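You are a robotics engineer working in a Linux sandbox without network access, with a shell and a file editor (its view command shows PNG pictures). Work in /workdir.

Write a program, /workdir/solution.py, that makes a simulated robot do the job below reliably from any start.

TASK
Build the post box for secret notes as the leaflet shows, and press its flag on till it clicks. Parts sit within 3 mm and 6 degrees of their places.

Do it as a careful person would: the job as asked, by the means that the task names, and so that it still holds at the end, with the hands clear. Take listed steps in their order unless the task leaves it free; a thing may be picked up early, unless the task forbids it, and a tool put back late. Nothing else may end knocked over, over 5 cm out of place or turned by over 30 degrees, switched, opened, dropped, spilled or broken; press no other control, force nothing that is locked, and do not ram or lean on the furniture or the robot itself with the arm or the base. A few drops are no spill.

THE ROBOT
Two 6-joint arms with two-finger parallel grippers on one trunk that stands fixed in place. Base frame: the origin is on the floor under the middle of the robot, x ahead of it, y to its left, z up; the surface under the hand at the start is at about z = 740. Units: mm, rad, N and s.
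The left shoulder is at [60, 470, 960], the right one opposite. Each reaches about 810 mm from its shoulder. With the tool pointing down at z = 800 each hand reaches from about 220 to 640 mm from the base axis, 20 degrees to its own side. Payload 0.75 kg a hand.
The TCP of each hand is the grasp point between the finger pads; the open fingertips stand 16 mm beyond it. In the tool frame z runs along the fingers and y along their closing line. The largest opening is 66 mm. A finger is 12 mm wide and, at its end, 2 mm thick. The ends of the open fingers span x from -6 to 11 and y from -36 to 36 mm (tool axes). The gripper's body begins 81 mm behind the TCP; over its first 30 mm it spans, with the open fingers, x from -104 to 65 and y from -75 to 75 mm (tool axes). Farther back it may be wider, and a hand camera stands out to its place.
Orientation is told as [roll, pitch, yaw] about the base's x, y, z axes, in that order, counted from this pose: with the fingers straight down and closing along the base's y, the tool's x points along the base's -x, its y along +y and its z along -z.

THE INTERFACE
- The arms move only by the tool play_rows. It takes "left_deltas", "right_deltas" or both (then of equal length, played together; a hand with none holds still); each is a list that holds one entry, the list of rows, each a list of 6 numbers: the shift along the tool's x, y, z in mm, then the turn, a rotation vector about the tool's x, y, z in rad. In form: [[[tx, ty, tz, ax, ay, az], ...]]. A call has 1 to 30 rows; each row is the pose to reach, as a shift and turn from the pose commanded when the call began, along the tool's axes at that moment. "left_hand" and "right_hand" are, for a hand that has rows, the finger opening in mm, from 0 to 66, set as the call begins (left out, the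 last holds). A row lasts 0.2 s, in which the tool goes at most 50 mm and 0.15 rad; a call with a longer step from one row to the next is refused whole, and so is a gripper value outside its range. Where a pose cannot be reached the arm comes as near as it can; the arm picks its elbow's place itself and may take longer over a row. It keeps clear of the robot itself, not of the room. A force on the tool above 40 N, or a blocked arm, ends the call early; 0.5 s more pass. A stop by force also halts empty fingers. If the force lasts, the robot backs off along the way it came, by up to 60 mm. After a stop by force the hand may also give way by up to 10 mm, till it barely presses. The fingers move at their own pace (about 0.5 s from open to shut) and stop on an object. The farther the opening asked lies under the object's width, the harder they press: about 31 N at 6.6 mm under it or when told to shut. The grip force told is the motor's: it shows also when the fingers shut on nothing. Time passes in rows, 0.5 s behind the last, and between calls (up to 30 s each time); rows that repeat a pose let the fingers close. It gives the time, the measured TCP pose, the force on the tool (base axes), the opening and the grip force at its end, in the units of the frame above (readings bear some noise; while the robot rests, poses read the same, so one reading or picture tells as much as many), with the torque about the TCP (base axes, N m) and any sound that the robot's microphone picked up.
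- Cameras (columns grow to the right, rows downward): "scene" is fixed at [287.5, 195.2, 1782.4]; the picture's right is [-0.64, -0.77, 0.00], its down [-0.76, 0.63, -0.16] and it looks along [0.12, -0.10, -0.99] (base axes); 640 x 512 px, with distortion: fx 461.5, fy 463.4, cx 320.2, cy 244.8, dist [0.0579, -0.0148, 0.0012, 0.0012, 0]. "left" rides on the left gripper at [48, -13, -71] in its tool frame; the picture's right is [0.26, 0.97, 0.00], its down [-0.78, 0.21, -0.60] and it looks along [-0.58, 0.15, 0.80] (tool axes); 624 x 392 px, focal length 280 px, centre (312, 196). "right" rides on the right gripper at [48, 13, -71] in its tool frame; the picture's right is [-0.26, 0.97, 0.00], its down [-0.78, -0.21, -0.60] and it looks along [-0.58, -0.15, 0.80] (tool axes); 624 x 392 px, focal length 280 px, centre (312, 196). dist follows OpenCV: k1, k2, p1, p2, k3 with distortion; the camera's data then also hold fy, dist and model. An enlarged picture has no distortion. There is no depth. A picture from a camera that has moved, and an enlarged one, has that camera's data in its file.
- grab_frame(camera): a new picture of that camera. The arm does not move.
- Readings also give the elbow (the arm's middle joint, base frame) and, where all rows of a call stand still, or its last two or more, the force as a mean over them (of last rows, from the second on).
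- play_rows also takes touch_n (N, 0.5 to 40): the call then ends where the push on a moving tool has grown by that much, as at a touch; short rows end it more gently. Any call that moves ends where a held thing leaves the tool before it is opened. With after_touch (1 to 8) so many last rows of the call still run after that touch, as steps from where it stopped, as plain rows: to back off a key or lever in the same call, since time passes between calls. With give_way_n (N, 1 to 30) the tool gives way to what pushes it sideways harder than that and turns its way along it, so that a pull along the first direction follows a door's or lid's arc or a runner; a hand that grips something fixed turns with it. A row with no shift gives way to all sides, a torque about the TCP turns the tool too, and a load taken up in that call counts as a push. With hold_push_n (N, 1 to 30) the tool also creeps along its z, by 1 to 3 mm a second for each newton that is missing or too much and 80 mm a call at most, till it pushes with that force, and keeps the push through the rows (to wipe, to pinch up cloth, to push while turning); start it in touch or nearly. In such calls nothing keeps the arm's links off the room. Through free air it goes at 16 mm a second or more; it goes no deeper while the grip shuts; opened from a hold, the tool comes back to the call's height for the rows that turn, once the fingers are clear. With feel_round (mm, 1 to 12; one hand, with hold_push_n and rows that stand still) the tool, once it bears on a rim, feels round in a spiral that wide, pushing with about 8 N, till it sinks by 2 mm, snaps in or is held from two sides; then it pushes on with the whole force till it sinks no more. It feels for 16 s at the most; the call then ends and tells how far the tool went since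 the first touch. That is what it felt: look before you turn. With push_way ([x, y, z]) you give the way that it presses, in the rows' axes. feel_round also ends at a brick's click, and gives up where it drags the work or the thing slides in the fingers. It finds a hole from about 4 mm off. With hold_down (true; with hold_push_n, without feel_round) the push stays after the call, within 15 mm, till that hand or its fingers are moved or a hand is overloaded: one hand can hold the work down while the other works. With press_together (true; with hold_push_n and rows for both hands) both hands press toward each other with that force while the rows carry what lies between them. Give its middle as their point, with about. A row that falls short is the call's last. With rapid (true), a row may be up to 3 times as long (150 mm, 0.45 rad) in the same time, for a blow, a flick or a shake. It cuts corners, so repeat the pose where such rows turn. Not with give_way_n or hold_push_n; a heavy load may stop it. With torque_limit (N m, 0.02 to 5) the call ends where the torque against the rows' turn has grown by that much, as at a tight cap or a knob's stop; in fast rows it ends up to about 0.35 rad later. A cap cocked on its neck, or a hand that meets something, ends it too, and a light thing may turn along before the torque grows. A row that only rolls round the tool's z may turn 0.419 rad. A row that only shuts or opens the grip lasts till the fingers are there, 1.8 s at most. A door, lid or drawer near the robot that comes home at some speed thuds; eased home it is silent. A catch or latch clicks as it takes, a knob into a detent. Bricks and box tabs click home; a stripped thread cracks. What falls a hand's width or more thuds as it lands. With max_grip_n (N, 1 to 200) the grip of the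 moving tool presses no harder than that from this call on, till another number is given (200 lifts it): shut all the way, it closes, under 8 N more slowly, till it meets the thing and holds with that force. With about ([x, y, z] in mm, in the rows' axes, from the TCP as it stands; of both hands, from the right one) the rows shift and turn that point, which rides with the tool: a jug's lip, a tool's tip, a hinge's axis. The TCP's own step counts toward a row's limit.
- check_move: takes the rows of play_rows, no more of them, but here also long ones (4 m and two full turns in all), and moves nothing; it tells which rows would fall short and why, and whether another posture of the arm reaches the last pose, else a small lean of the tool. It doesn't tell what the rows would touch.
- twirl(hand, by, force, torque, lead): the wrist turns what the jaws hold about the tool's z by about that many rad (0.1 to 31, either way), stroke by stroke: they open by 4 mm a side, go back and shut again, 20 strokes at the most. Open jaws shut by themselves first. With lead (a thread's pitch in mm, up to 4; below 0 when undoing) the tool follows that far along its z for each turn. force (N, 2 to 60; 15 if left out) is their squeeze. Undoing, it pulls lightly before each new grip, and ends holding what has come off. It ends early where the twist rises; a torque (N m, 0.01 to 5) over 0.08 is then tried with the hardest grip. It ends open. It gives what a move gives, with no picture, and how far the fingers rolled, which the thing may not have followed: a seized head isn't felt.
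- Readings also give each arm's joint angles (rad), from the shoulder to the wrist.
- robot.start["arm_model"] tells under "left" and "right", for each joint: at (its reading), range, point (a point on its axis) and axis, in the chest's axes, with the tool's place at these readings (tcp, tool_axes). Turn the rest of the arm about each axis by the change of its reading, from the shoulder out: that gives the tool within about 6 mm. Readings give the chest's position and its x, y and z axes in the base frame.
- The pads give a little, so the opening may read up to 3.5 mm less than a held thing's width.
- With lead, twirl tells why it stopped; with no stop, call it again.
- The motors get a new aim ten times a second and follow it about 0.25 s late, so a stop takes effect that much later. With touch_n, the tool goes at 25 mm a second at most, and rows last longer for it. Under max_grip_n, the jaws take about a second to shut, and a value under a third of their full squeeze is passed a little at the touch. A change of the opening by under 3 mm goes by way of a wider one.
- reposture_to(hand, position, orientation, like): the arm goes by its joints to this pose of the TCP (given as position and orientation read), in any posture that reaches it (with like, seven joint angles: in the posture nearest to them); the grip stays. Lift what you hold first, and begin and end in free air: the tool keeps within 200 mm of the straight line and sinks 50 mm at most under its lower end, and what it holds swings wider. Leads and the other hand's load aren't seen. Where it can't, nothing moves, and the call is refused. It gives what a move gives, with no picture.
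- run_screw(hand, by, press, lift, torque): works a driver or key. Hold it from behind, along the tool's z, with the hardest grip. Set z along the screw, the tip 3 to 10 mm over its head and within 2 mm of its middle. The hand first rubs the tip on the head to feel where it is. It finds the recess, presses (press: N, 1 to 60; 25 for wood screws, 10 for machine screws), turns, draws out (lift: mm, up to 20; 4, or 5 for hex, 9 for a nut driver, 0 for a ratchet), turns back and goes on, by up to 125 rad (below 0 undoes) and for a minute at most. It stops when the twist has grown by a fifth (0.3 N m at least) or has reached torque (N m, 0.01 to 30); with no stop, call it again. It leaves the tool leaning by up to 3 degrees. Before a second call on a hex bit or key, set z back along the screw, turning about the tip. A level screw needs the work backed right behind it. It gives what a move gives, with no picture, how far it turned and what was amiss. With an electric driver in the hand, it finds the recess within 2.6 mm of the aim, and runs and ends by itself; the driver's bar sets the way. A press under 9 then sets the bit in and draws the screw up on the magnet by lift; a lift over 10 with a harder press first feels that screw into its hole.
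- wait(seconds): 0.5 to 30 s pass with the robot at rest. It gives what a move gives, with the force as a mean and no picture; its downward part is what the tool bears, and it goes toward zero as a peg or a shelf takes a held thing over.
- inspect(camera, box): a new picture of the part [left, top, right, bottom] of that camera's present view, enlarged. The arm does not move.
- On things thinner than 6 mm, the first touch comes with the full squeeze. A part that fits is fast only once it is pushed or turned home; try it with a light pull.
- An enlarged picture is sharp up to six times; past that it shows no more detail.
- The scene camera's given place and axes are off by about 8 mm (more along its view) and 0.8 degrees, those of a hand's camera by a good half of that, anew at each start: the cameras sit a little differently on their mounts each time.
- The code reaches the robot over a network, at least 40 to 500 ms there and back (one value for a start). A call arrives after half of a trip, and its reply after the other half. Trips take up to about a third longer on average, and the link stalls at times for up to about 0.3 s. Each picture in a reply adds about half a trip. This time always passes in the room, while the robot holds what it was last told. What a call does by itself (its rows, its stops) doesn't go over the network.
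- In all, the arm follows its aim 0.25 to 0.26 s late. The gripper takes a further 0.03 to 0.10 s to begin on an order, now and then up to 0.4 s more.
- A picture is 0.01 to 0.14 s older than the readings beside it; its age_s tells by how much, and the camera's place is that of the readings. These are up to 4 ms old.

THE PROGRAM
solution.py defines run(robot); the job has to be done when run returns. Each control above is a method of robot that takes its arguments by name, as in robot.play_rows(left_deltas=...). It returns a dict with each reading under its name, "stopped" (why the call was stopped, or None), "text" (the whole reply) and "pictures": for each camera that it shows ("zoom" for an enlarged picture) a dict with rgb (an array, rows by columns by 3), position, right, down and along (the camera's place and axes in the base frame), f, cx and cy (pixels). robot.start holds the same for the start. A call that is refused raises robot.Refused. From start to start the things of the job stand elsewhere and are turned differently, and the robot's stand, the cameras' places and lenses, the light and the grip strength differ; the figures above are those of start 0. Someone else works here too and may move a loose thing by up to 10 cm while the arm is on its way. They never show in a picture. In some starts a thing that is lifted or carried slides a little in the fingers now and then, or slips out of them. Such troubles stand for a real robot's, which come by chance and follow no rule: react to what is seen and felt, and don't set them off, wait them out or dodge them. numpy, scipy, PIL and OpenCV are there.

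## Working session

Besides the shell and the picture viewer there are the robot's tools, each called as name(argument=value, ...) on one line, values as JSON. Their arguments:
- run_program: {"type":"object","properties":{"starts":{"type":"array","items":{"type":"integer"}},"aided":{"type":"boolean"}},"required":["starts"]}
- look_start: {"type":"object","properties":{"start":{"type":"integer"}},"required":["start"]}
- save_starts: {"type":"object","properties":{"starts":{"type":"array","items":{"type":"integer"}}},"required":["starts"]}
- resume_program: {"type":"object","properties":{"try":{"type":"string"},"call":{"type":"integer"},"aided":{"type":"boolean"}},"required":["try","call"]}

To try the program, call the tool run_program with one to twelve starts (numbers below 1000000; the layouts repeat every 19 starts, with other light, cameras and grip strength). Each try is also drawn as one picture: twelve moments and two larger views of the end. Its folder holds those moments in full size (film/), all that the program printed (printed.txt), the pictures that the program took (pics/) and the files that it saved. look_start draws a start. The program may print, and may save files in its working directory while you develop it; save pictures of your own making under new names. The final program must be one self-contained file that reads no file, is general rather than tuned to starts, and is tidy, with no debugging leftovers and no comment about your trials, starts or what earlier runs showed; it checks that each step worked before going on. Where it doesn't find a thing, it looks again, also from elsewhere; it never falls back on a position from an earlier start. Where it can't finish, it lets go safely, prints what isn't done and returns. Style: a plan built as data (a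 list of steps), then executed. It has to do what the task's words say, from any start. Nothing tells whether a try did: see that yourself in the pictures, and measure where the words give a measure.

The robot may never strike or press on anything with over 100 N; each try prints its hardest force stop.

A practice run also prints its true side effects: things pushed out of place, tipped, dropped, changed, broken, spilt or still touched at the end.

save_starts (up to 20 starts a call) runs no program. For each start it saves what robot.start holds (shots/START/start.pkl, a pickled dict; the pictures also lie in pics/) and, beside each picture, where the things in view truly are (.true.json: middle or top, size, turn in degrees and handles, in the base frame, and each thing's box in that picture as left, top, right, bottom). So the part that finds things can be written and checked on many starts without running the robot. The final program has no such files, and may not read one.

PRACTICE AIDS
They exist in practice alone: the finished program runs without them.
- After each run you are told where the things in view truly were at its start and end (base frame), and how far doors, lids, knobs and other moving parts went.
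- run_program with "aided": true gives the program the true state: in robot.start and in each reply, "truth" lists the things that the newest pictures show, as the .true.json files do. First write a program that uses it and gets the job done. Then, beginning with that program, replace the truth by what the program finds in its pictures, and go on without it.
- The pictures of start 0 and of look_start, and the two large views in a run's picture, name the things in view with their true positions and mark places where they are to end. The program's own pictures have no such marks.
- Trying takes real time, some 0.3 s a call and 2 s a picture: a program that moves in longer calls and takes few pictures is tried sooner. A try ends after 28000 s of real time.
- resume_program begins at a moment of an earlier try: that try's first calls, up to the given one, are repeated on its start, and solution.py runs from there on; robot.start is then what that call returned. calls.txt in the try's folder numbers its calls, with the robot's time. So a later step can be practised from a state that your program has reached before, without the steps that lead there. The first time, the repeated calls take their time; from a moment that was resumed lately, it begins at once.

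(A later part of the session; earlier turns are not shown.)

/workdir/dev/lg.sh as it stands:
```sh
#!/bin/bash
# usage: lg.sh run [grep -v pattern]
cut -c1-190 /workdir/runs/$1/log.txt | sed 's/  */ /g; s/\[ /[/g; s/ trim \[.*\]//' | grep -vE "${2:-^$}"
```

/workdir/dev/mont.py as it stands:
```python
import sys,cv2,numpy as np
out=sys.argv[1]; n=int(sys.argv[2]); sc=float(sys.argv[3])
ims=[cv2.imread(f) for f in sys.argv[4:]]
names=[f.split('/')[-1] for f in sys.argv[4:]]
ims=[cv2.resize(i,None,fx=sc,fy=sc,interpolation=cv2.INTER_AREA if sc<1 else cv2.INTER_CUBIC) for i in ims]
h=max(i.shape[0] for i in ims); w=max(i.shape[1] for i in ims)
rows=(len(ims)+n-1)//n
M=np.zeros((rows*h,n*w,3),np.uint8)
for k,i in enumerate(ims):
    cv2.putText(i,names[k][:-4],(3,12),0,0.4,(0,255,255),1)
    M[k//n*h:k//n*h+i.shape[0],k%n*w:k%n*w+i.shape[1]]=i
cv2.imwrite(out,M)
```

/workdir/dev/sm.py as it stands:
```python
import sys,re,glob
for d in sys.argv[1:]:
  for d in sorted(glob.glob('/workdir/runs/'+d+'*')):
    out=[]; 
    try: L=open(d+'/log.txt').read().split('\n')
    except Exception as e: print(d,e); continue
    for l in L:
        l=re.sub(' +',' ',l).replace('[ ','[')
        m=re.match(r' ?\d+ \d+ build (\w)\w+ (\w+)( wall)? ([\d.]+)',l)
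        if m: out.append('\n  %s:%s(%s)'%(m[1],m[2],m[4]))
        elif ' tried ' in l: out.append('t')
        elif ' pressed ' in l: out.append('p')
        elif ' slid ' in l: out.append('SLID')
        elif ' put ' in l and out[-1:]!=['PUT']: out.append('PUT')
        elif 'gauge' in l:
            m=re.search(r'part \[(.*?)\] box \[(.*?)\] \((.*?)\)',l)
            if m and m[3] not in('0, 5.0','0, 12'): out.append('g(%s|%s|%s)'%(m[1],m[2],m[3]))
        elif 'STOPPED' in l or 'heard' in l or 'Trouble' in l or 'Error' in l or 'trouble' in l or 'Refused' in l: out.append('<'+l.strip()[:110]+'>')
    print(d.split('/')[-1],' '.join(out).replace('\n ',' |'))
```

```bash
            if clearance(frame, OPEN, self.besides() + hands) > 25:
                self.travel(watcher, frame, opening=OPEN)
                watcher.seen_mount = watcher.mount
                return
        raise Trouble("no place to watch from")

    def gauge(self, arm, search=5.0):
        """Measures the held part and the box together, from both hands."""
        part, watcher, box = arm.load, self.other(arm), self.box
        points = np.vstack([body.corners for body in (part, *box)])
        views = [arm.picture(points, 5 + search), watcher.picture(points, 5 + search)]
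        camera, start, best = views[1].camera, {body: body.frame for body in (part, *box)}, None
        others, round_part = [*self.things, arm.body(), watcher.body()], part.kind in ("roof", "flag")
        for search, swing in [(search, 0), (14, 0), (14, 0.15), (14, -0.15), (20, 0.3), (20, -0.3), (30, 0)]:
            for body, frame in start.items():
                body.frame = frame
            camera.frame = watcher.tool @ watcher.seen_mount
            part.frame = about(apply(part.frame, arm.grasp.pinch[:3, 3]), arm.tool[:3, 1] * swing) @ part.frame
            priors = [Prior(self.base, (3 + search, 3 + search, 2), (0.005, 0.005, 0.03)), Prior(camera, 4, 0.008),
                      Prior(part, (2, 1, 2), (0.03, 0.08, 0.05) if round_part else (0.012, 0.08, 0.012),
                            pivot=arm.grasp.pinch), *seat_priors(box[1:])]
            fit = Fit(views, [part, *box], priors, others, (7, 5, 3, 2), [box, [part]], search)
            merit = min(fit.support([part]), fit.support([part], views[1]) + 0.1, fit.support(box)) - abs(swing) / 4
            if best is None or merit > best[0]:
                best = merit, fit, {body: body.frame for body in (camera, *start)}
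            if merit > 0.6:
                break
        for body, frame in (best[2] if best[0] > 0.35 else start).items():
            body.frame = frame
        note(best[1], "gauge", part, box, swing, search)
        if best[0] <= 0.35:
            raise Trouble(f"can't make out the {part.kind} at the box")
        watcher.seen_mount, arm.grip = inv(watcher.tool) @ camera.frame, inv(arm.tool) @ part.frame

    def offset(self, part, seat):
        """How far a part is from its seat, in the seat's axes."""
        return difference(inv(self.target(part.kind, seat)) @ part.frame, np.eye(4))

    def over(self, arm, seat, height):
        """The tool frame that holds the part this high over its seat."""
        return self.target(arm.load.kind, seat) @ pose((0, 0, height)) @ inv(arm.grip)

    def height(self, part, seat):
        """How far the highest corner of a part's foot is above its seat."""
        foot = np.c_[rectangle(*FOOT[part.kind]), np.zeros(4)]
        return apply(inv(self.target(part.kind, seat)) @ part.frame, foot)[:, 2].max()

    def descend(self, arm, seat, height, step=0.35):
        arm.sink(self.over(arm, seat, height), arm.grip[:3, 3], step)
        note(arm, "sink", self.offset(arm.load, seat))

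    def enter(self, arm, seat):
        """Lines the held part up on a slow way down and tries it lightly in its seat; tells whether it went in."""
        part, depth = arm.load, DEPTH[arm.load.kind]
        if not arm.trim.any() or np.abs(arm.trim).max() > 0.02 or tilt_of(part.frame) > 0.03:
            arm.move(self.over(arm, seat, depth + HOVER), 6)
            arm.settle(self.over(arm, seat, depth + HOVER), 2.0, arm.grip[:3, 3])
        arm.plumb(-6, 1.0)
        for height in (12, 9):
            self.descend(arm, seat, depth + height)
        self.gauge(arm)
        note(arm, "ready", self.offset(part, seat))
        for height in (6, 3.5, 1.5, -1.5, -4.5):
            if self.offset(part, seat)[2] > depth + height:
                self.descend(arm, seat, depth + height)
        self.gauge(arm)
        note(arm, "tried", self.offset(part, seat), self.height(part, seat).round(1))
        return arm.clicked or (self.height(part, seat) < depth - 2 and norm(self.offset(part, seat)[:2]) < 4)

    def press_home(self, arm, seat):
        """Lowers a part that has entered, with more force only where it resists; tells whether it got home.
        The flag is home when it clicks."""
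        part, clicks = arm.load, arm.load.kind == "flag"
        for push in (5, 9, 15, 22, 28)[:4 + clicks]:
            for _ in range(15):
                height = self.offset(part, seat)[2]
                if arm.clicked if clicks else height < -2.5 or (height < 1.5 and arm.force[2] > 3.5):
                    return True
                if arm.force[2] > push:
                    break
                if height > 10:
                    self.descend(arm, seat, max(height - 20, 6), 1.2)
                else:
                    self.descend(arm, seat, height - 3.5, 0.5)
            self.gauge(arm)
            note(arm, "pressed", self.offset(part, seat), self.height(part, seat).round(1))
            if norm(self.offset(part, seat)[:2]) > 4 or tilt_of(part.frame) > 0.08:
                break
        return False

    def insert(self, arm, seat):
        part, top = arm.load, DEPTH[arm.load.kind] + HOVER
        self.park(self.other(arm))
        self.travel(arm, self.over(arm, seat, top))
        self.watch(arm, seat)
        self.gauge(arm, 12)
        for _ in range(15):
            if not all(arm.reaches(self.over(arm, seat, height), -4) for height in (0, top - HOVER / 2)):
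                raise Trouble(f"the {part.kind} has turned in the fingers")
            if self.enter(arm, seat) and self.press_home(arm, seat):
                return
            arm.plumb(top - self.offset(part, seat)[2], 2)
        raise Trouble(f"the {part.kind} won't go in")

    def examine(self, arm, part):
        """Looks the box over from both hands; tells whether a part is seen to sit in its seat."""
        box, watcher = self.box, self.other(arm)
        points = np.vstack([body.corners for body in box])
        views = [arm.picture(points, 12), watcher.picture(points, 12)]
        views[1].camera.frame = watcher.tool @ watcher.seen_mount
        priors = [Prior(self.base, (10, 10, 2), (0.005, 0.005, 0.05)), Prior(views[1].camera, 4, 0.008),
                  Prior(part, 2, 0.04, self.base, part.seat)]
        fit = Fit(views, box, priors + seat_priors([body for body in box[1:] if body is not part]),
                  [*self.things, arm.body(), watcher.body()], (7, 5, 3, 2), [box], 10)
        error = difference(inv(self.base.frame) @ part.frame @ pose(part.shape.middle), part.seat @ pose(part.shape.middle))
        note(fit, "examine", round(fit.support([part]), 2), error[:3], np.degrees(error[3:]))
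        return fit.support([part]) > 0.4 and norm(error[:3]) < 2.6 and norm(error[3:]) < 0.09

    def build_in(self, kind, count):
        """Sees to it that so many parts of a kind are in the box."""
        while sum(part.kind == kind for part in self.box) < count:
            cost, arm, part, grasp, seat = self.make_room(kind)
            note("build", arm.name, kind, round(float(cost), 2), part.position, seat[:3, 3], grasp.pinch[:3, 3], np.degrees(np.arccos(-grasp.frame[2, 2])).round())
            if not arm.load:
                self.pick(arm, part, grasp)
            self.insert(arm, seat)
            part.holder, part.seat, part.frame = self.base, seat, self.target(kind, seat)
            self.let_go(arm)
            if not self.examine(arm, part):
                note("NOT SEATED")

    # when things go wrong

    def back_off(self):
        """Takes the hands out of the work; a held part comes along."""
        for arm in self.arms:
            if arm.load:
                arm.move(shifted(arm.tool, UP * max(TABLE + 125 - arm.load.position[2], 5)), 4)
            elif arm.grasp:
                self.let_go(arm)

    def recover(self):
        self.back_off()
        self.survey()

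    def hands_clear(self):
        self.back_off()
        for arm in self.arms:
            self.park(arm)
E
cat > dev/src/90_run.py <<'E'


# ---------------------------------------------------------------- the plan

PLAN = [
    ("find the parts", Job.find_parts, ()),
    ("calibrate the arms on the base", Job.tune_arms, ()),
    ("stand the four posts in the base, grooves facing each other", Job.build_in, ("post", 4)),
    ("slide the yellow wall in at the back", Job.build_in, ("yellow wall", 1)),
    ("slide the blue walls in at the sides", Job.build_in, ("blue wall", 2)),
    ("slide the slotted wall in at the front", Job.build_in, ("red wall", 1)),
    ("put the roof on", Job.build_in, ("roof", 1)),
    ("press the flag on till it clicks", Job.build_in, ("flag", 1)),
    ("take the hands away", Job.hands_clear, ()),
]
ATTEMPTS = 5


def carry_out(job, title, action, arguments):
    """Does a step; after trouble it looks at the table anew and tries again. Tells whether the step got done."""
    for attempt in range(ATTEMPTS):
        try:
            if attempt:
                job.recover()
            action(job, *arguments)
            return True
        except Trouble as trouble:
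            print(f"{title}: {trouble}")
    return False


def run(robot):
    job = Job(robot)
    for number, step in enumerate(PLAN):
        if not carry_out(job, *step):
            print("Not done:", "; ".join(title for title, _, _ in PLAN[number:]))
            return
    print("The post box is built.")
E
sed -i 's/self.sight = self.mount  #/self.seen_mount = self.mount  #/' dev/src/40_arm.py
cat > dev/dv.py <<'E'
# development harness
import time,types,traceback
def deg(t): return np.r_[t[:3],np.degrees(t[3:])]
class Log:
    def __init__(s,robot):
        s.rb=robot; s.start=robot.start; s.Refused=robot.Refused; s.last=robot.start; s.n=0; s.clock=0
    def __getattr__(s,k):
        def f(**kw):
            r=getattr(s.rb,k)(**kw); s.last=r; s.n+=1; s.clock=r.get('clock',s.clock)
            if r.get('stopped'): print('   call',s.n,k,'STOPPED',r['stopped'][:200])
            for l in r['text'].split('\n'):
                if 'sound' in l or 'heard' in l or 'short' in l or 'reach' in l or 'thud' in l: print('   call',s.n,k,l[:200])
            return r
        return f
NIM=[0]; RB=[None]
def note(*w):
    rb=RB[0]; head='%4d %5.0f'%(rb.n,rb.clock)
    if isinstance(w[0],Fit):
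        fit=w[0]; views=list(dict.fromkeys(m.view for m in fit.matches)); NIM[0]+=1
        cv2.imwrite('v%03d.jpg'%NIM[0],hcat([overlay(v,fit.matches,'%d %s %.2f'%(NIM[0],w[1],fit.support(view=v))) for v in views]),[1,92])
        if w[1]=='gauge': print(head,'v%03d'%NIM[0],'gauge part',[round(fit.support([w[2]],v),2) for v in views],'box',[round(fit.support(w[3],v),2) for v in views],w[4:],'base',w[3][0].position,np.degrees(yaw_of(w[3][0].frame)).round(2))
        else: print(head,'v%03d'%NIM[0],w[1],'%.2f'%fit.support(),*w[2:])
    elif isinstance(w[0],Arm):
        a=w[0]; x=w[2] if len(w)>2 else None
        print(head,a.name[0],w[1],a.tool[:3,3] if x is None else deg(difference(a.tool,x) if x.ndim==2 else x),'F',a.force,'w',a.width,'trim',(a.trim[3:]*1000).round(0),*w[3:])
    elif w[0]=='clutter':
        view,taken,J=w[1:]; NIM[0]+=1; im=np.ascontiguousarray(view.rgb[:,:,::-1].astype(np.uint8))
        for p in view.project(np.c_[J.clutter,np.full(len(J.clutter),TABLE)]): cv2.circle(im,(int(p[0]),int(p[1])),1,(255,0,255),-1)
        for b in J.things:
            for p in view.project(apply(b.frame,b.shape.sparse)): cv2.circle(im,(int(p[0]),int(p[1])),0,(255,255,0),-1)
        cv2.imwrite('v%03d.jpg'%NIM[0],im); print(head,'v%03d'%NIM[0],'clutter',len(J.clutter))
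    else: print(head,*w)
sys.modules.setdefault('solmod',types.ModuleType('solmod'))
for _n,_c in list(globals().items()):
    if isinstance(_c,type) and _c.__module__==__name__: _c.__module__='solmod'; setattr(sys.modules['solmod'],_n,_c)
class Pk(pickle.Pickler):
    def persistent_id(s,o):
        if isinstance(o,Log): return ('robot',)
        if isinstance(o,Shape):
            for k,v in SHAPES.items():
                if v is o: return ('shape',k)
        if isinstance(o,np.ndarray) and o.ndim==3 and o.dtype==np.uint8: return ('rgb',o.shape)
def dumping(name):
    f=getattr(Job,name)
    def g(J,*a,**k):
        os.makedirs('st',exist_ok=True)
        with open('st/%04d_%s.pkl'%(RB[0].n,name),'wb') as o: Pk(o).dump((J,a,k,NIM[0]))
        return f(J,*a,**k)
    setattr(Job,name,g)
for _n in ('gauge','spot','examine','survey','make_room'): dumping(_n)
_run=run
def run(robot):
    sys.stdout=open('log.txt','w',buffering=1); RB[0]=Log(robot); t=time.time()
    try: _run(RB[0])
    except Exception: traceback.print_exc(file=sys.stdout)
    print('real time',round(time.time()-t),'cpu',round(time.process_time()))
E
cat > dev/off.py <<'E'
# offline replay: load(run, 'NNNN_gauge') -> J, args, kwargs
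import sys,os,glob,pickle
sys.path.insert(0,'/workdir/dev')
src=open('/workdir/dev/sol.py').read()+open('/workdir/dev/dbg.py').read()+open('/workdir/dev/dv.py').read().replace("for _n in ('gauge'","for _n in () and ('gauge'")
exec(compile(src,'sol','exec'))
class Fake:
    def __init__(s,d,n): s.d,s.n,s.clock=d,n,0; s.Refused=KeyError
    def inspect(s,camera,box):
        s.n+=1
        while not os.path.exists('%s/pics/%03d_zoom.png'%(s.d,s.n)):
            s.n+=1
            if s.n>3000: raise EOFError
        return {'pictures':{'zoom':loadpic('%s/pics/%03d_zoom.png'%(s.d,s.n))}}
def load(run,name):
    d=glob.glob('/workdir/runs/'+run)[0]; f=glob.glob(d+'/st/'+name+'*')[0]; rb=RB[0]=Fake(d,int(os.path.basename(f)[:4]))
    class U(pickle.Unpickler):
        def persistent_load(s,p): return rb if p[0]=='robot' else SHAPES[p[1]] if p[0]=='shape' else np.zeros(p[1],np.uint8)
    J,a,k,NIM[0]=U(open(f,'rb')).load(); os.makedirs('/tmp/off',exist_ok=True); os.chdir('/tmp/off')
    return J,a,k
E
python dev/build.py dev/dbg.py dev/dv.py; cat > /tmp/t.py <<'E'
exec(open('/workdir/dev/off.py').read())
class R:
    Refused=KeyError
    def __init__(s,k): s.start=pickle.load(open('/workdir/shots/%d/start.pkl'%k,'rb')); s.n=0; s.clock=0
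    def inspect(s,camera,box):
        p=s.start['pictures'][camera]; s.n+=1; z=p['rgb'].shape[1]/(box[2]-box[0]); q=dict(p); q['f']=p['f']*z; q['cx']=(p['cx']-box[0])*z; q['cy']=(p['cy']-box[1])*z
        K=np.array([[p['f'],0,p['cx']-.5],[0,p.get('fy',p['f']),p['cy']-.5],[0,0,1]]); K2=np.array([[q['f'],0,q['cx']-.5],[0,q['f'],q['cy']-.5],[0,0,1]])
        m=cv2.initUndistortRectifyMap(K,np.array(p.get('dist',[0]*5),float),None,K2,p['rgb'].shape[1::-1],cv2.CV_32FC1); q['rgb']=cv2.remap(p['rgb'],*m,cv2.INTER_CUBIC)
        return {'pictures':{'zoom':q}}
os.makedirs('/tmp/off',exist_ok=True); os.chdir('/tmp/off')
for k in map(int,sys.argv[1:]):
    RB[0]=R(k); J=Job(RB[0]); J.outlooks=lambda: iter([J.scene]); t=time.time()
    try: J.find_parts()
    except Trouble as e: print(e)
    print(time.time()-t)
E
python /tmp/t.py 12 | cut -c1-120
```

```text
   2     0 v001 sight 0.73 scene base [367.36 -95.75 744.17] -33.9
   3     0 v002 sight 0.42 scene rack [750.64 409.74 746.26] 89.7
   4     0 v003 sight 0.33 scene rack [ 438.92 -230.01  747.69] -90.4
   5     0 v004 sight 0.28 scene rack [ 458.17 -230.13  748.42] -90.4
   6     0 v005 sight 0.18 scene rack [404.97 261.79 755.84] -54.8
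   7     0 v006 sight 0.11 scene rack [421.41 252.6  739.76] -56.9
   8     0 v007 sight 0.62 scene roof [623.55 144.22 731.46] 9.4
   9     0 v008 sight 0.10 scene roof [ 784.94 -176.67  742.81] -4.4
  10     0 v009 sight 0.61 scene roof [624.21 144.51 730.08] 9.3
  11     0 v010 sight 0.13 scene roof [468.15 359.25 739.9 ] -43.0
  12     0 v011 sight 0.28 scene roof [601.92 138.49 744.53] 9.0
  13     0 v012 sight 0.44 scene post [407.27  58.09 739.03] -85.6
  14     0 v013 sight 0.67 scene post [335.8   27.81 739.71] -99.3
  15     0 v014 sight 0.44 scene post [407.27  58.09 739.03] -85.6
  16     0 v015 sight 0.62 scene post [338.67 107.56 743.93] -174.5
  17     0 v016 sight 0.62 scene post [351.65 157.46 744.13] -4.0
  18     0 v017 sight 0.34 scene post [ 465.73 -286.24  739.96] -92.3
  19     0 v018 sight 0.18 scene post [805.2   91.   739.22] -8.5
  20     0 v019 sight 0.44 scene post [407.27  58.09 739.03] -85.6
  21     0 v020 sight 0.62 scene post [338.67 107.56 743.93] -174.5
  22     0 v021 sight 0.34 scene post [ 465.73 -286.24  739.96] -92.3
  23     0 v022 sight 0.18 scene post [805.2   91.   739.22] -8.5
  24     0 v023 sight 0.15 scene post [818.67 -71.91 740.  ] -64.1
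  25     0 v024 sight 0.44 scene post [407.27  58.09 739.03] -85.6
  26     0 v025 sight 0.34 scene post [ 465.73 -286.24  739.96] -92.3
  27     0 v026 sight 0.18 scene post [805.2   91.   739.22] -8.5
  28     0 v027 sight 0.15 scene post [818.67 -71.91 740.  ] -64.1
  29     0 v028 sight 0.47 scene post [ 224.63 -183.7   740.01] 89.0
  30     0 v029 sight 0.46 scene flag [523.29  27.33 745.67] -18.0
  31     0 v030 sight 0.34 scene flag [403.34 -53.93 740.13] 51.4
  32     0 v031 sight 0.34 scene flag [429.31 -81.91 741.77] -175.4
  33     0 v032 sight 0.23 scene flag [ 315.99 -141.8   739.63] 51.1
  34     0 v033 sight 0.22 scene flag [237.31 -60.81 739.11] -178.2
  34     0 v034 clutter 1443
can't find the rack and the post and the flag
27.709834098815918
```

run_program(starts=[95,97,99,104,109,113])

```text
start 95: the program ran to its end; ended at 1295 s after 598 calls; force stops 0; side effects: none; picture: runs/035_start95/film.png
truly, at the start (base frame, mm): post box base middle [596.0, -65.0, 750.0], turned 128.0 degrees; grooved post middle [476.0, 108.0, 785.0], turned -99.0 degrees; grooved post middle [284.0, 183.0, 785.0], turned 5.0 degrees; grooved post middle [425.0, 137.0, 785.0], turned -102.0 degrees; grooved post middle [415.0, 178.0, 785.0], turned -176.0 degrees; slotted wall middle [378.0, -105.0, 783.0], turned -90.0 degrees; plywood wall middle [454.0, -105.0, 783.0], turned -90.0 degrees; plywood wall middle [416.0, -105.0, 783.0], turned -90.0 degrees; plywood wall middle [492.0, -105.0, 783.0], turned -90.0 degrees; post box roof middle [572.0, 269.0, 765.0], turned 126.0 degrees; flag middle [313.0, 0.0, 769.0], turned -39.0 degrees; note bundle middle [445.0, -345.0, 748.0], turned -6.0 degrees; pink mailer left inner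 wall middle [413.0, -454.0, 741.0], turned to 0.0 degrees (shut 90.0, open 0.0)
truly, at the end (base frame, mm): post box base middle [344.0, 22.0, 750.0], turned 98.0 degrees; grooved post middle [380.0, 69.0, 791.0], turned -172.0 degrees; grooved post middle [296.0, 58.0, 791.0], turned -82.0 degrees; grooved post middle [391.0, -15.0, 791.0], turned 98.0 degrees; grooved post middle [308.0, -26.0, 791.0], turned 7.0 degrees; slotted wall middle [350.0, -20.0, 797.0], turned 8.0 degrees; plywood wall middle [338.0, 63.0, 797.0], turned -173.0 degrees; plywood wall middle [385.0, 27.0, 797.0], turned 98.0 degrees; plywood wall middle [302.0, 16.0, 797.0], turned -82.0 degrees; post box roof middle [346.0, 13.0, 859.0], turned 7.0 degrees; flag middle [344.0, 24.0, 905.0], turned 10.0 degrees; pink mailer left front ear middle [330.0, -522.0, 741.0], turned to -0.0 degrees (shut 90.0, open 0.0); stick-on wax seal middle [462.0, 505.0, 787.0], turned -90.0 degrees; pink mailer left inner wall middle [413.0, -454.0, 741.0], turned to 0.0 degrees (shut 90.0, open 0.0); pink mailer left wall top middle [413.0, -485.0, 741.0], turned to 0.0 degrees (shut 90.0, open 0.0); pink mailer left outer wall middle [413.0, -515.0, 741.0], turned to -0.0 degrees (shut 90.0, open 0.0)
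truly, parts that move: pink mailer left inner wall turns from 90 (shut) to 0 (open) degrees: 0 at the start, 0 to 0 on the way, 0 at the end; creased sheet right corner turns from -180 (shut) to 0 (open) degrees: -16 at the start, -16 to -16 on the way, -16 at the end; creased sheet front flap turns from 180 (shut) to 0 (open) degrees: 17.9 at the start, 17.9 to 17.9 on the way, 17.9 at the end; pink mailer left front ear turns from 90 (shut) to 0 (open) degrees: -0 at the start, -0 to -0 on the way, -0 at the end; pink mailer left wall top turns from 90 (shut) to 0 (open) degrees: 0 at the start, 0 to 0 on the way, 0 at the end; pink mailer left outer wall turns from 90 (shut) to 0 (open) degrees: -0 at the start, -0 to -0 on the way, -0 at the end; pink mailer front wall turns from 90 (shut) to 0 (open) degrees: 0 at the start, 0 to 0 on the way, 0 at the end; pink mailer left back ear turns from 90 (shut) to 0 (open) degrees: 0 at the start, 0 to 0 on the way, 0 at the end

start 97: the program ran to its end; ended at 1186 s after 498 calls; force stops 0; side effects: none; picture: runs/035_start97/film.png
truly, at the start (base frame, mm): post box base middle [462.0, -3.0, 750.0], turned 171.0 degrees; grooved post middle [332.0, 73.0, 785.0], turned -98.0 degrees; grooved post middle [290.0, 174.0, 785.0], turned 35.0 degrees; grooved post middle [355.0, 1.0, 785.0], turned -115.0 degrees; grooved post middle [393.0, 195.0, 785.0], turned 143.0 degrees; slotted wall middle [328.0, -205.0, 783.0], turned -90.0 degrees; plywood wall middle [404.0, -205.0, 783.0], turned -90.0 degrees; plywood wall middle [366.0, -205.0, 783.0], turned -90.0 degrees; plywood wall middle [442.0, -205.0, 783.0], turned -90.0 degrees; post box roof middle [555.0, 223.0, 765.0],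 turned 89.0 degrees; flag middle [580.0, 35.0, 769.0], turned -36.0 degrees; note bundle middle [395.0, -445.0, 748.0], turned -6.0 degrees; pink mailer left inner wall middle [363.0, -554.0, 741.0], turned to 0.0 degrees (shut 90.0, open 0.0)
truly, at the end (base frame, mm): post box base middle [314.0, -54.0, 750.0], turned -178.0 degrees; grooved post middle [271.0, -13.0, 791.0], turned -88.0 degrees; grooved post middle [358.0, -94.0, 791.0], turned 92.0 degrees; grooved post middle [355.0, -10.0, 791.0], turned -178.0 degrees; grooved post middle [273.0, -97.0, 791.0], turned 2.0 degrees; slotted wall middle [272.0, -55.0, 797.0], turned -88.0 degrees; plywood wall middle [356.0, -52.0, 797.0], turned 92.0 degrees; plywood wall middle [313.0, -12.0, 797.0], turned 3.0 degrees; plywood wall middle [316.0, -96.0, 797.0], turned 2.0 degrees; post box roof middle [315.0, -55.0, 855.0], turned 2.0 degrees; flag middle [324.0, -55.0, 902.0], turned -93.0 degrees; stick-on wax seal middle [412.0, 405.0, 787.0], turned -90.0 degrees; creased sheet right corner middle [342.0, 513.0, 751.0], turned to -16.0 degrees (shut -180.0, open 0.0); note bundle middle [395.0, -445.0, 748.0], turned -6.0 degrees; pink mailer left inner wall middle [363.0, -554.0, 741.0], turned to 0.0 degrees (shut 90.0, open 0.0); pink mailer left wall top middle [363.0, -585.0, 741.0], turned to 0.0 degrees (shut 90.0, open 0.0)
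truly, parts that move: pink mailer left inner wall turns from 90 (shut) to 0 (open) degrees: 0 at the start, 0 to 0 on the way, 0 at the end; creased sheet right corner turns from -180 (shut) to 0 (open) degrees: -16 at the start, -16 to -16 on the way, -16 at the end; creased sheet front flap turns from 180 (shut) to 0 (open) degrees: 17.9 at the start, 17.9 to 17.9 on the way, 17.9 at the end; pink mailer left wall top turns from 90 (shut) to 0 (open) degrees: 0 at the start, 0 to 0 on the way, 0 at the end; pink mailer left outer wall turns from 90 (shut) to 0 (open) degrees: -0 at the start, -0 to -0 on the way, -0 at the end; pink mailer left back ear turns from 90 (shut) to 0 (open) degrees: 0 at the start, 0 to 0 on the way, 0 at the end; pink mailer left front ear turns from 90 (shut) to 0 (open) degrees: -0 at the start, -0 to -0 on the way, -0 at the end

start 99: the program ran to its end; ended at 996 s after 442 calls; force stops 0; side effects: none; picture: runs/035_start99/film.png
truly, at the start (base frame, mm): post box base middle [392.0, 116.0, 750.0], turned 83.0 degrees; grooved post middle [421.0, 282.0, 785.0], turned -116.0 degrees; grooved post middle [327.0, 254.0, 785.0], turned 25.0 degrees; grooved post middle [498.0, 220.0, 785.0], turned -109.0 degrees; grooved post middle [400.0, 217.0, 785.0], turned -153.0 degrees; slotted wall middle [328.0, -105.0, 783.0], turned -90.0 degrees; plywood wall middle [404.0, -105.0, 783.0], turned -90.0 degrees; plywood wall middle [366.0, -105.0, 783.0], turned -90.0 degrees; plywood wall middle [442.0, -105.0, 783.0], turned -90.0 degrees; post box roof middle [518.0, 350.0, 765.0], turned -99.0 degrees; flag middle [528.0, 18.0, 769.0], turned -62.0 degrees; stick-on wax seal middle [412.0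, 505.0, 787.0], turned -90.0 degrees; seal holder middle [443.0, 505.0, 762.0], turned -90.0 degrees; note bundle middle [395.0, -345.0, 748.0], turned -6.0 degrees; creased sheet right corner middle [342.0, 613.0, 751.0], turned to -16.0 degrees (shut -180.0, open 0.0); leaflet middle [748.0, 151.0, 873.0], turned -93.0 degrees
truly, at the end (base frame, mm): post box base middle [301.0, 26.0, 750.0], turned 94.0 degrees; grooved post middle [340.0, 72.0, 791.0], turned -176.0 degrees; grooved post middle [256.0, 65.0, 791.0], turned -86.0 degrees; grooved post middle [261.0, -19.0, 791.0], turned 4.0 degrees; grooved post middle [346.0, -13.0, 791.0], turned 94.0 degrees; plywood wall middle [304.0, -16.0, 797.0], turned 4.0 degrees; plywood wall middle [343.0, 29.0, 797.0], turned 94.0 degrees; plywood wall middle [259.0, 22.0, 797.0], turned 94.0 degrees; post box roof middle [302.0, 25.0, 855.0], turned -176.0 degrees; flag middle [303.0, 16.0, 902.0], turned -178.0 degrees; stick-on wax seal middle [412.0, 505.0, 787.0], turned -90.0 degrees; pink mailer left front ear middle [280.0, -522.0, 741.0], turned to -0.0 degrees (shut 90.0, open 0.0); pink mailer left inner wall middle [363.0, -454.0, 741.0], turned to 0.0 degrees (shut 90.0, open 0.0); pink mailer left wall top middle [363.0, -485.0, 741.0], turned to 0.0 degrees (shut 90.0, open 0.0); pink mailer left outer wall middle [363.0, -515.0, 741.0], turned to -0.0 degrees (shut 90.0, open 0.0); seal holder middle [443.0, 505.0, 762.0], turned -90.0 degrees
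truly, parts that move: creased sheet right corner turns from -180 (shut) to 0 (open) degrees: -16 at the start, -16 to -16 on the way, -16 at the end; creased sheet front flap turns from 180 (shut) to 0 (open) degrees: 17.9 at the start, 17.9 to 17.9 on the way, 17.9 at the end; pink mailer left wall top turns from 90 (shut) to 0 (open) degrees: 0 at the start, 0 to 0 on the way, 0 at the end; pink mailer left inner wall turns from 90 (shut) to 0 (open) degrees: 0 at the start, 0 to 0 on the way, 0 at the end; pink mailer left outer wall turns from 90 (shut) to 0 (open) degrees: -0 at the start, -0 to -0 on the way, -0 at the end; pink mailer left back ear turns from 90 (shut) to 0 (open) degrees: 0 at the start, 0 to 0 on the way, 0 at the end; pink mailer left front ear turns from 90 (shut) to 0 (open) degrees: -0 at the start, -0 to -0 on the way, -0 at the end

start 104: the program ran to its end; ended at 1026 s after 477 calls; force stops 0; side effects: none; picture: runs/035_start104/film.png
truly, at the start (base frame, mm): post box base middle [348.0, -10.0, 750.0], turned 180.0 degrees; grooved post middle [302.0, 152.0, 785.0], turned -96.0 degrees; grooved post middle [267.0, 200.0, 785.0], turned 17.0 degrees; grooved post middle [489.0, 133.0, 785.0], turned -82.0 degrees; grooved post middle [343.0, 204.0, 785.0], turned -158.0 degrees; slotted wall middle [328.0, -155.0, 783.0], turned -90.0 degrees; plywood wall middle [404.0, -155.0, 783.0], turned -90.0 degrees; plywood wall middle [366.0, -155.0, 783.0], turned -90.0 degrees; plywood wall middle [442.0, -155.0, 783.0], turned -90.0 degrees; post box roof middle [477.0, 316.0, 765.0], turned -168.0 degrees; flag middle [507.0, 15.0, 769.0], turned -121.0 degrees; note bundle middle [395.0,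 -395.0, 748.0], turned -6.0 degrees; leaflet middle [704.0, -15.0, 873.0], turned -98.0 degrees; stick-on wax seal middle [412.0, 455.0, 787.0], turned -90.0 degrees; seal holder middle [443.0, 455.0, 762.0], turned -90.0 degrees
truly, at the end (base frame, mm): post box base middle [348.0, -9.0, 750.0], turned 179.0 degrees; grooved post middle [390.0, -51.0, 791.0], turned 89.0 degrees; grooved post middle [306.0, 34.0, 791.0], turned -91.0 degrees; grooved post middle [305.0, -50.0, 791.0], turned 0.0 degrees; grooved post middle [391.0, 33.0, 791.0], turned 179.0 degrees; slotted wall middle [349.0, 34.0, 797.0], turned 179.0 degrees; plywood wall middle [348.0, -50.0, 797.0], turned 0.0 degrees; plywood wall middle [390.0, -9.0, 797.0], turned 89.0 degrees; plywood wall middle [306.0, -9.0, 797.0], turned 89.0 degrees; post box roof middle [349.0, -9.0, 855.0], turned 89.0 degrees; flag middle [349.0, -17.0, 902.0], turned 179.0 degrees; stick-on wax seal middle [412.0, 455.0, 787.0], turned -90.0 degrees; pink mailer left inner wall middle [363.0, -504.0, 741.0], turned to 0.0 degrees (shut 90.0, open 0.0); pink mailer left wall top middle [363.0, -535.0, 741.0], turned to 0.0 degrees (shut 90.0, open 0.0); creased sheet right corner middle [342.0, 563.0, 751.0], turned to -16.0 degrees (shut -180.0, open 0.0); pink mailer left front ear middle [280.0, -572.0, 741.0], turned to -0.0 degrees (shut 90.0, open 0.0)
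truly, parts that move: creased sheet right corner turns from -180 (shut) to 0 (open) degrees: -16 at the start, -16 to -16 on the way, -16 at the end; creased sheet front flap turns from 180 (shut) to 0 (open) degrees: 17.9 at the start, 17.9 to 17.9 on the way, 17.9 at the end; pink mailer left inner wall turns from 90 (shut) to 0 (open) degrees: 0 at the start, 0 to 0 on the way, 0 at the end; pink mailer left wall top turns from 90 (shut) to 0 (open) degrees: 0 at the start, 0 to 0 on the way, 0 at the end; pink mailer left front ear turns from 90 (shut) to 0 (open) degrees: -0 at the start, -0 to -0 on the way, -0 at the end; pink mailer left outer wall turns from 90 (shut) to 0 (open) degrees: -0 at the start, -0 to -0 on the way, -0 at the end; pink mailer left back ear turns from 90 (shut) to 0 (open) degrees: 0 at the start, 0 to 0 on the way, 0 at the end

start 109: the program ran to its end; ended at 1106 s after 533 calls; force stops 0; side effects: none; picture: runs/035_start109/film.png
truly, at the start (base frame, mm): post box base middle [538.0, -38.0, 750.0], turned 147.0 degrees; grooved post middle [396.0, 64.0, 785.0], turned -122.0 degrees; grooved post middle [412.0, 126.0, 785.0], turned -3.0 degrees; grooved post middle [546.0, 102.0, 785.0], turned -113.0 degrees; grooved post middle [357.0, 99.0, 785.0], turned 179.0 degrees; slotted wall middle [428.0, -205.0, 783.0], turned -90.0 degrees; plywood wall middle [504.0, -205.0, 783.0], turned -90.0 degrees; plywood wall middle [466.0, -205.0, 783.0], turned -90.0 degrees; plywood wall middle [542.0, -205.0, 783.0], turned -90.0 degrees; post box roof middle [642.0, 225.0, 765.0], turned -116.0 degrees; flag middle [658.0, -210.0, 769.0], turned -143.0 degrees; stick-on wax seal middle [512.0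, 405.0, 787.0], turned -90.0 degrees; note bundle middle [495.0, -445.0, 748.0], turned -6.0 degrees; seal holder middle [543.0, 405.0, 762.0], turned -90.0 degrees
truly, at the end (base frame, mm): post box base middle [382.0, -51.0, 750.0], turned -173.0 degrees; grooved post middle [429.0, -87.0, 791.0], turned 97.0 degrees; grooved post middle [345.0, -98.0, 791.0], turned 7.0 degrees; grooved post middle [334.0, -14.0, 791.0], turned -83.0 degrees; grooved post middle [418.0, -4.0, 791.0], turned -173.0 degrees; slotted wall middle [387.0, -92.0, 797.0], turned 7.0 degrees; plywood wall middle [376.0, -9.0, 797.0], turned 8.0 degrees; plywood wall middle [423.0, -45.0, 797.0], turned 97.0 degrees; post box roof middle [382.0, -51.0, 855.0], turned -173.0 degrees; flag middle [381.0, -43.0, 902.0], turned 8.0 degrees; creased sheet right corner middle [442.0, 513.0, 751.0], turned to -16.0 degrees (shut -180.0, open 0.0); stick-on wax seal middle [512.0, 405.0, 787.0], turned -90.0 degrees; pink mailer left front ear middle [380.0, -622.0, 741.0], turned to -0.0 degrees (shut 90.0, open 0.0); pink mailer left inner wall middle [463.0, -554.0, 741.0], turned to 0.0 degrees (shut 90.0, open 0.0); note bundle middle [495.0, -445.0, 748.0], turned -6.0 degrees; pink mailer left wall top middle [463.0, -585.0, 741.0], turned to 0.0 degrees (shut 90.0, open 0.0)
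truly, parts that move: creased sheet right corner turns from -180 (shut) to 0 (open) degrees: -16 at the start, -16 to -16 on the way, -16 at the end; creased sheet front flap turns from 180 (shut) to 0 (open) degrees: 17.9 at the start, 17.9 to 17.9 on the way, 17.9 at the end; pink mailer left front ear turns from 90 (shut) to 0 (open) degrees: -0 at the start, -0 to -0 on the way, -0 at the end; pink mailer left inner wall turns from 90 (shut) to 0 (open) degrees: 0 at the start, 0 to 0 on the way, 0 at the end; pink mailer left wall top turns from 90 (shut) to 0 (open) degrees: 0 at the start, 0 to 0 on the way, 0 at the end; pink mailer left outer wall turns from 90 (shut) to 0 (open) degrees: -0 at the start, -0 to -0 on the way, -0 at the end

start 113: the program ran to its end; ended at 266 s after 129 calls; force stops 0; side effects: wj post is still touched; picture: runs/035_start113/film.png
truly, at the start (base frame, mm): post box base middle [346.0, 95.0, 750.0], turned 22.0 degrees; grooved post middle [330.0, 208.0, 785.0], turned -107.0 degrees; grooved post middle [348.0, 338.0, 785.0], turned 23.0 degrees; grooved post middle [500.0, 205.0, 785.0], turned -74.0 degrees; grooved post middle [393.0, 336.0, 785.0], turned 163.0 degrees; slotted wall middle [328.0, -105.0, 783.0], turned -90.0 degrees; plywood wall middle [404.0, -105.0, 783.0], turned -90.0 degrees; plywood wall middle [366.0, -105.0, 783.0], turned -90.0 degrees; plywood wall middle [442.0, -105.0, 783.0], turned -90.0 degrees; post box roof middle [500.0, 326.0, 765.0], turned 115.0 degrees; flag middle [487.0, 127.0, 769.0], turned -91.0 degrees; stick-on wax seal middle [412.0, 505.0, 787.0], turned -90.0 degrees; seal holder middle [443.0, 505.0, 762.0], turned -90.0 degrees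; note bundle middle [395.0, -345.0, 748.0], turned -6.0 degrees; leaflet middle [745.0, 175.0, 873.0], turned -88.0 degrees; creased sheet right corner middle [342.0, 613.0, 751.0], turned to -16.0 degrees (shut -180.0, open 0.0)
truly, at the end (base frame, mm): post box base middle [269.0, 64.0, 750.0], turned 22.0 degrees; grooved post middle [290.0, 119.0, 823.0], turned -70.0 degrees; grooved post middle [348.0, 338.0, 785.0], turned 23.0 degrees; grooved post middle [500.0, 205.0, 785.0], turned -74.0 degrees; grooved post middle [393.0, 336.0, 785.0], turned 163.0 degrees; slotted wall middle [328.0, -105.0, 783.0], turned -90.0 degrees; plywood wall middle [404.0, -105.0, 783.0], turned -90.0 degrees; plywood wall middle [366.0, -105.0, 783.0], turned -90.0 degrees; plywood wall middle [442.0, -105.0, 783.0], turned -90.0 degrees; post box roof middle [500.0, 326.0, 765.0], turned 115.0 degrees; flag middle [487.0, 127.0, 769.0], turned -91.0 degrees; stick-on wax seal middle [412.0, 505.0, 787.0], turned -90.0 degrees; seal holder middle [443.0, 505.0, 762.0], turned -90.0 degrees
truly, parts that move: creased sheet right corner turns from -180 (shut) to 0 (open) degrees: -16 at the start, -16 to -16 on the way, -16 at the end; creased sheet front flap turns from 180 (shut) to 0 (open) degrees: 17.9 at the start, 17.9 to 17.9 on the way, 17.9 at the end; pink mailer left front ear turns from 90 (shut) to 0 (open) degrees: -0 at the start, -0 to -0 on the way, -0 at the end; pink mailer left wall top turns from 90 (shut) to 0 (open) degrees: 0 at the start, 0 to 0 on the way, 0 at the end; pink mailer left inner wall turns from 90 (shut) to 0 (open) degrees: 0 at the start, 0 to 0 on the way, 0 at the end; pink mailer left outer wall turns from 90 (shut) to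 0 (open) degrees: -0 at the start, -0 to -0 on the way, -0 at the end
```

```bash
cd /workdir; sed -i "s/elif 'STOPPED' in l/elif re.match('[a-zA-Z]',l) or 'NOT SEATED' in l or 'STOPPED' in l/" dev/sm.py; python dev/sm.py 035_ | sed 's/<call [0-9]* play_rows heard: snap>/SNAP/g' | cut -c1-900; dev/lg.sh 035_start113 "sink" | cut -c1-140 | sed -n '1,200p' | grep -vE "sight 0.[0-4]" | tail -52
```

```text
035_start104  | l:post(0.95) t t  | l:post(0.3) t  | l:post(0.04) t  | l:post(0.02) <stand the four posts in the base, grooves facing each other: the post doesn't stand as it seemed to>  | l:post(0.02) t PUT  | r:yellow(0.02) t  | r:blue(0.33) t  | r:blue(0.02) t  | r:red(0.97) g(0.44, 0.52|0.83, 0.87|0, 30) t  | l:roof(0.13) t  | l:flag(0.22) t SNAP <The post box is built.> <real time 955 cpu 180>
035_start109 SLID  | r:post(1.28) t  | r:post(0.36) g(0.28, 0.81|0.72, 0.94|0, 30) g(0.32, 0.74|0.81, 0.95|0, 30) g(0.38, 0.67|0.8, 0.93|0, 30) t g(0.6, 0.76|0.88, 0.95|0, 14) t g(0.45, 0.68|0.88, 0.93|0, 30) t p p p p g(0.34, 0.65|0.31, 0.37|0, 30) g(0.24, 0.65|0.38, 0.47|0, 30) t <206 410 NOT SEATED>  | l:post(1.13) t t  | l:post(0.27) g(0.68, 0.67|0.84, 0.93|-0.15, 14) t p p  | r:yellow(0.32) t t  | r:blue(0.31) t  | r:blue(0.02) t  | r:red(0.02) t  | l:roof(0.71) t  | r:flag(1.06) t SNAP <The post box is built.> <real time 1095 cpu 178>
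035_start113  | l:post(0.02) <stand the four posts in the base, grooves facing each other: the post doesn't stand as it seemed to>  | l:post(0.02) <stand the four posts in the base, grooves facing each other: the post doesn't stand as it seemed to>  | l:post(0.02) <stand the four posts in the base, grooves facing each other: the post doesn't stand as it seemed to>  | l:post(0.02) <stand the four posts in the base, grooves facing each other: the post doesn't stand as it seemed to>  | l:post(0.02) g(0.47, 0.55|0.09, 0.25|0, 30) <stand the four posts in the base, grooves facing each other: can't make out the post at the box> PUT <real time 308 cpu 93>
035_start95 PUT SLID  | l:post(1.77) <stand the four posts in the base, grooves facing each other: the post doesn't stand as it seemed to>  | r:post(1.87) t SLID SLID  | l:post(0.32) t t  | l:post(0.04) t  | l:post(0.02) t  | r:yellow(1.34) t  | r:blue(0.71) t  | r:blue(0.05) t  | r:red(0.04) t  | l:roof(0.02) g(0.75, 0.54|0.0, 0.88|0, 14) t t g(0.7, 0.46|0.0, 0.79|0, 30) t g(0.64, 0.62|0.0, 0.8|0, 14) t  | l:flag(0.04) t g(0.69, 0.68|0.66, 0.57|0, 30) g(0.49, 0.33|0.68, 0.57|0, 30) t g(0.61, 0.46|0.64, 0.51|0, 30) p g(0.55, 0.38|0.62, 0.49|0, 30) p SNAP <The post box is built.> <real time 1271 cpu 225>
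035_start97 SLID  | r:post(0.54) t SLID  | l:post(0.02) t t  | l:post(1.35) g(0.6, 0.51|0.88, 0.76|0, 30) t  | l:post(0.47) t t t  | r:yellow(0.02) t  | r:blue(0.03) t  | r:blue(0.02) t  | r:red(0.02) t  | l:roof(0.29) t  | l:flag(1.63) t SNAP <The post box is built.> <real time 1114 cpu 175>
035_start99 SLID  | l:post(0.13) t  | l:post(0.02) t  | l:post(0.02) t  | l:post(0.02) t  | r:yellow(0.02) t  | r:blue(0.34) t  | r:blue(0.02) t p  | l:red(0.28) t  | l:roof(0.02) t  | l:flag(0.81) t SNAP <The post box is built.> <real time 962 cpu 154>
 73 142 v031 sight 0.73 scene rack [387.05 -103.92 735.03] 0.0
 74 142 v032 sight 0.88 scene roof [502.05 327.71 726.67] 24.8
 75 142 v033 sight 0.92 scene post [333.41 211.19 718.84] -106.1
 76 142 v034 sight 0.88 scene post [501.42 206.03 733.41] -73.6
 77 142 v035 sight 0.89 scene post [350.39 340.48 725.1 ] 22.4
 78 142 v036 sight 0.52 scene post [389.63 327.05 769.51] -41.1
 79 142 v037 sight 0.79 scene flag [477.51 127.94 742.07] -90.5
 80 142 v038 clutter 636
 80 142 build left post 0.02 [329.81 208.1 740. ] [-42. -42. 6.] [0. 0. 62.] 10.0
 82 159 v039 spot 0.65 0.65 [330.96 211.54 741.14] -88.1
stand the four posts in the base, grooves facing each other: the post doesn't stand as it seemed to
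 84 164 v040 sight 0.96 scene base [348.32 96.47 729.4 ] -68.4
 85 164 v041 sight 0.75 scene rack [387.02 -103.95 735.13] 0.0
 86 164 v042 sight 0.90 scene roof [501.97 327.65 727.01] 24.8
 87 164 v043 sight 0.91 scene post [333.43 211.21 718.7 ] -106.1
 88 164 v044 sight 0.88 scene post [501.44 206.03 733.34] -73.6
 89 164 v045 sight 0.90 scene post [350.37 340.48 725.14] 22.4
 91 164 v047 sight 0.79 scene flag [477.53 127.95 742.03] -90.5
 93 164 v048 sight 0.93 scene post [395.39 337.51 725.94] 163.5
 93 164 v049 clutter 639
 93 164 build left post 0.02 [329.8 208.1 740. ] [-42. -42. 6.] [0. 0. 62.] 10.0
 95 187 v050 spot 0.71 0.71 [330.76 211.55 740.69] -88.4
stand the four posts in the base, grooves facing each other: the post doesn't stand as it seemed to
 97 194 v051 sight 0.95 scene base [348.33 96.47 729.38] -68.4
 98 194 v052 sight 0.76 scene rack [386.92 -103.87 735.52] 0.0
 99 194 v053 sight 0.89 scene roof [501.96 327.64 727.03] 24.8
 100 194 v054 sight 0.92 scene post [333.41 211.18 718.86] -106.1
 101 194 v055 sight 0.88 scene post [501.38 206.01 733.53] -73.6
 102 194 v056 sight 0.89 scene post [350.44 340.54 724.86] 22.4
 103 194 v057 sight 0.93 scene post [395.41 337.55 725.56] 163.5
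 104 194 v058 sight 0.79 scene flag [477.5 127.94 742.14] -90.5
 105 194 v059 clutter 636
 105 194 build left post 0.02 [329.81 208.1 740. ] [-42. -42. 6.] [0. 0. 62.] 10.0
 107 214 v060 spot 0.74 0.74 [330.89 211.99 741.94] -88.2
stand the four posts in the base, grooves facing each other: the post doesn't stand as it seemed to
 109 221 v061 sight 0.96 scene base [348.32 96.47 729.4 ] -68.4
 110 221 v062 sight 0.75 scene rack [386.92 -103.88 735.52] 0.0
 111 221 v063 sight 0.90 scene roof [502. 327.67 726.93] 24.8
 112 221 v064 sight 0.91 scene post [333.28 211.14 719.41] -106.3
 113 221 v065 sight 0.89 scene post [501.33 205.98 733.73] -73.6
 114 221 v066 sight 0.89 scene post [350.4 340.5 725.04] 22.4
 115 221 v067 sight 0.92 scene post [395.44 337.6 725.35] 163.5
 116 221 v068 sight 0.79 scene flag [477.56 127.95 741.95] -90.6
 117 221 v069 clutter 636
 117 221 build left post 0.02 [329.77 208.13 740. ] [-42. -42. 6.] [0. 0. 62.] 10.0
 119 244 v070 spot 0.49 0.49 [332.64 210.45 741.99] 2.6
 122 249 l down [0.19 0.67 -0.23 0.17 0.2 -0.08] F [1.1 -0.4 0.9] w 36.0
 123 251 l closed [-0.32 0.78 -1.34 0.22 0.38 -0.05] F [-0.2 1.1 3.6] w 19.1
 129 265 v071 gauge part [0.47, 0.55] box [0.09, 0.25] (0, 30) base [346.38 95.84 740. ] -68.4
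stand the four posts in the base, grooves facing each other: can't make out the post at the box
Not done: stand the four posts in the base, grooves facing each other; slide the yellow wall in at the back; slide the blue walls in at the 
real time 308 cpu 93
```

```bash
cd /workdir; r=runs/035_start113; python dev/mont.py dev/a.png 2 1 $r/v039.jpg $r/v070.jpg $r/v033.jpg $r/v038.jpg
```

```text
(no output)
```

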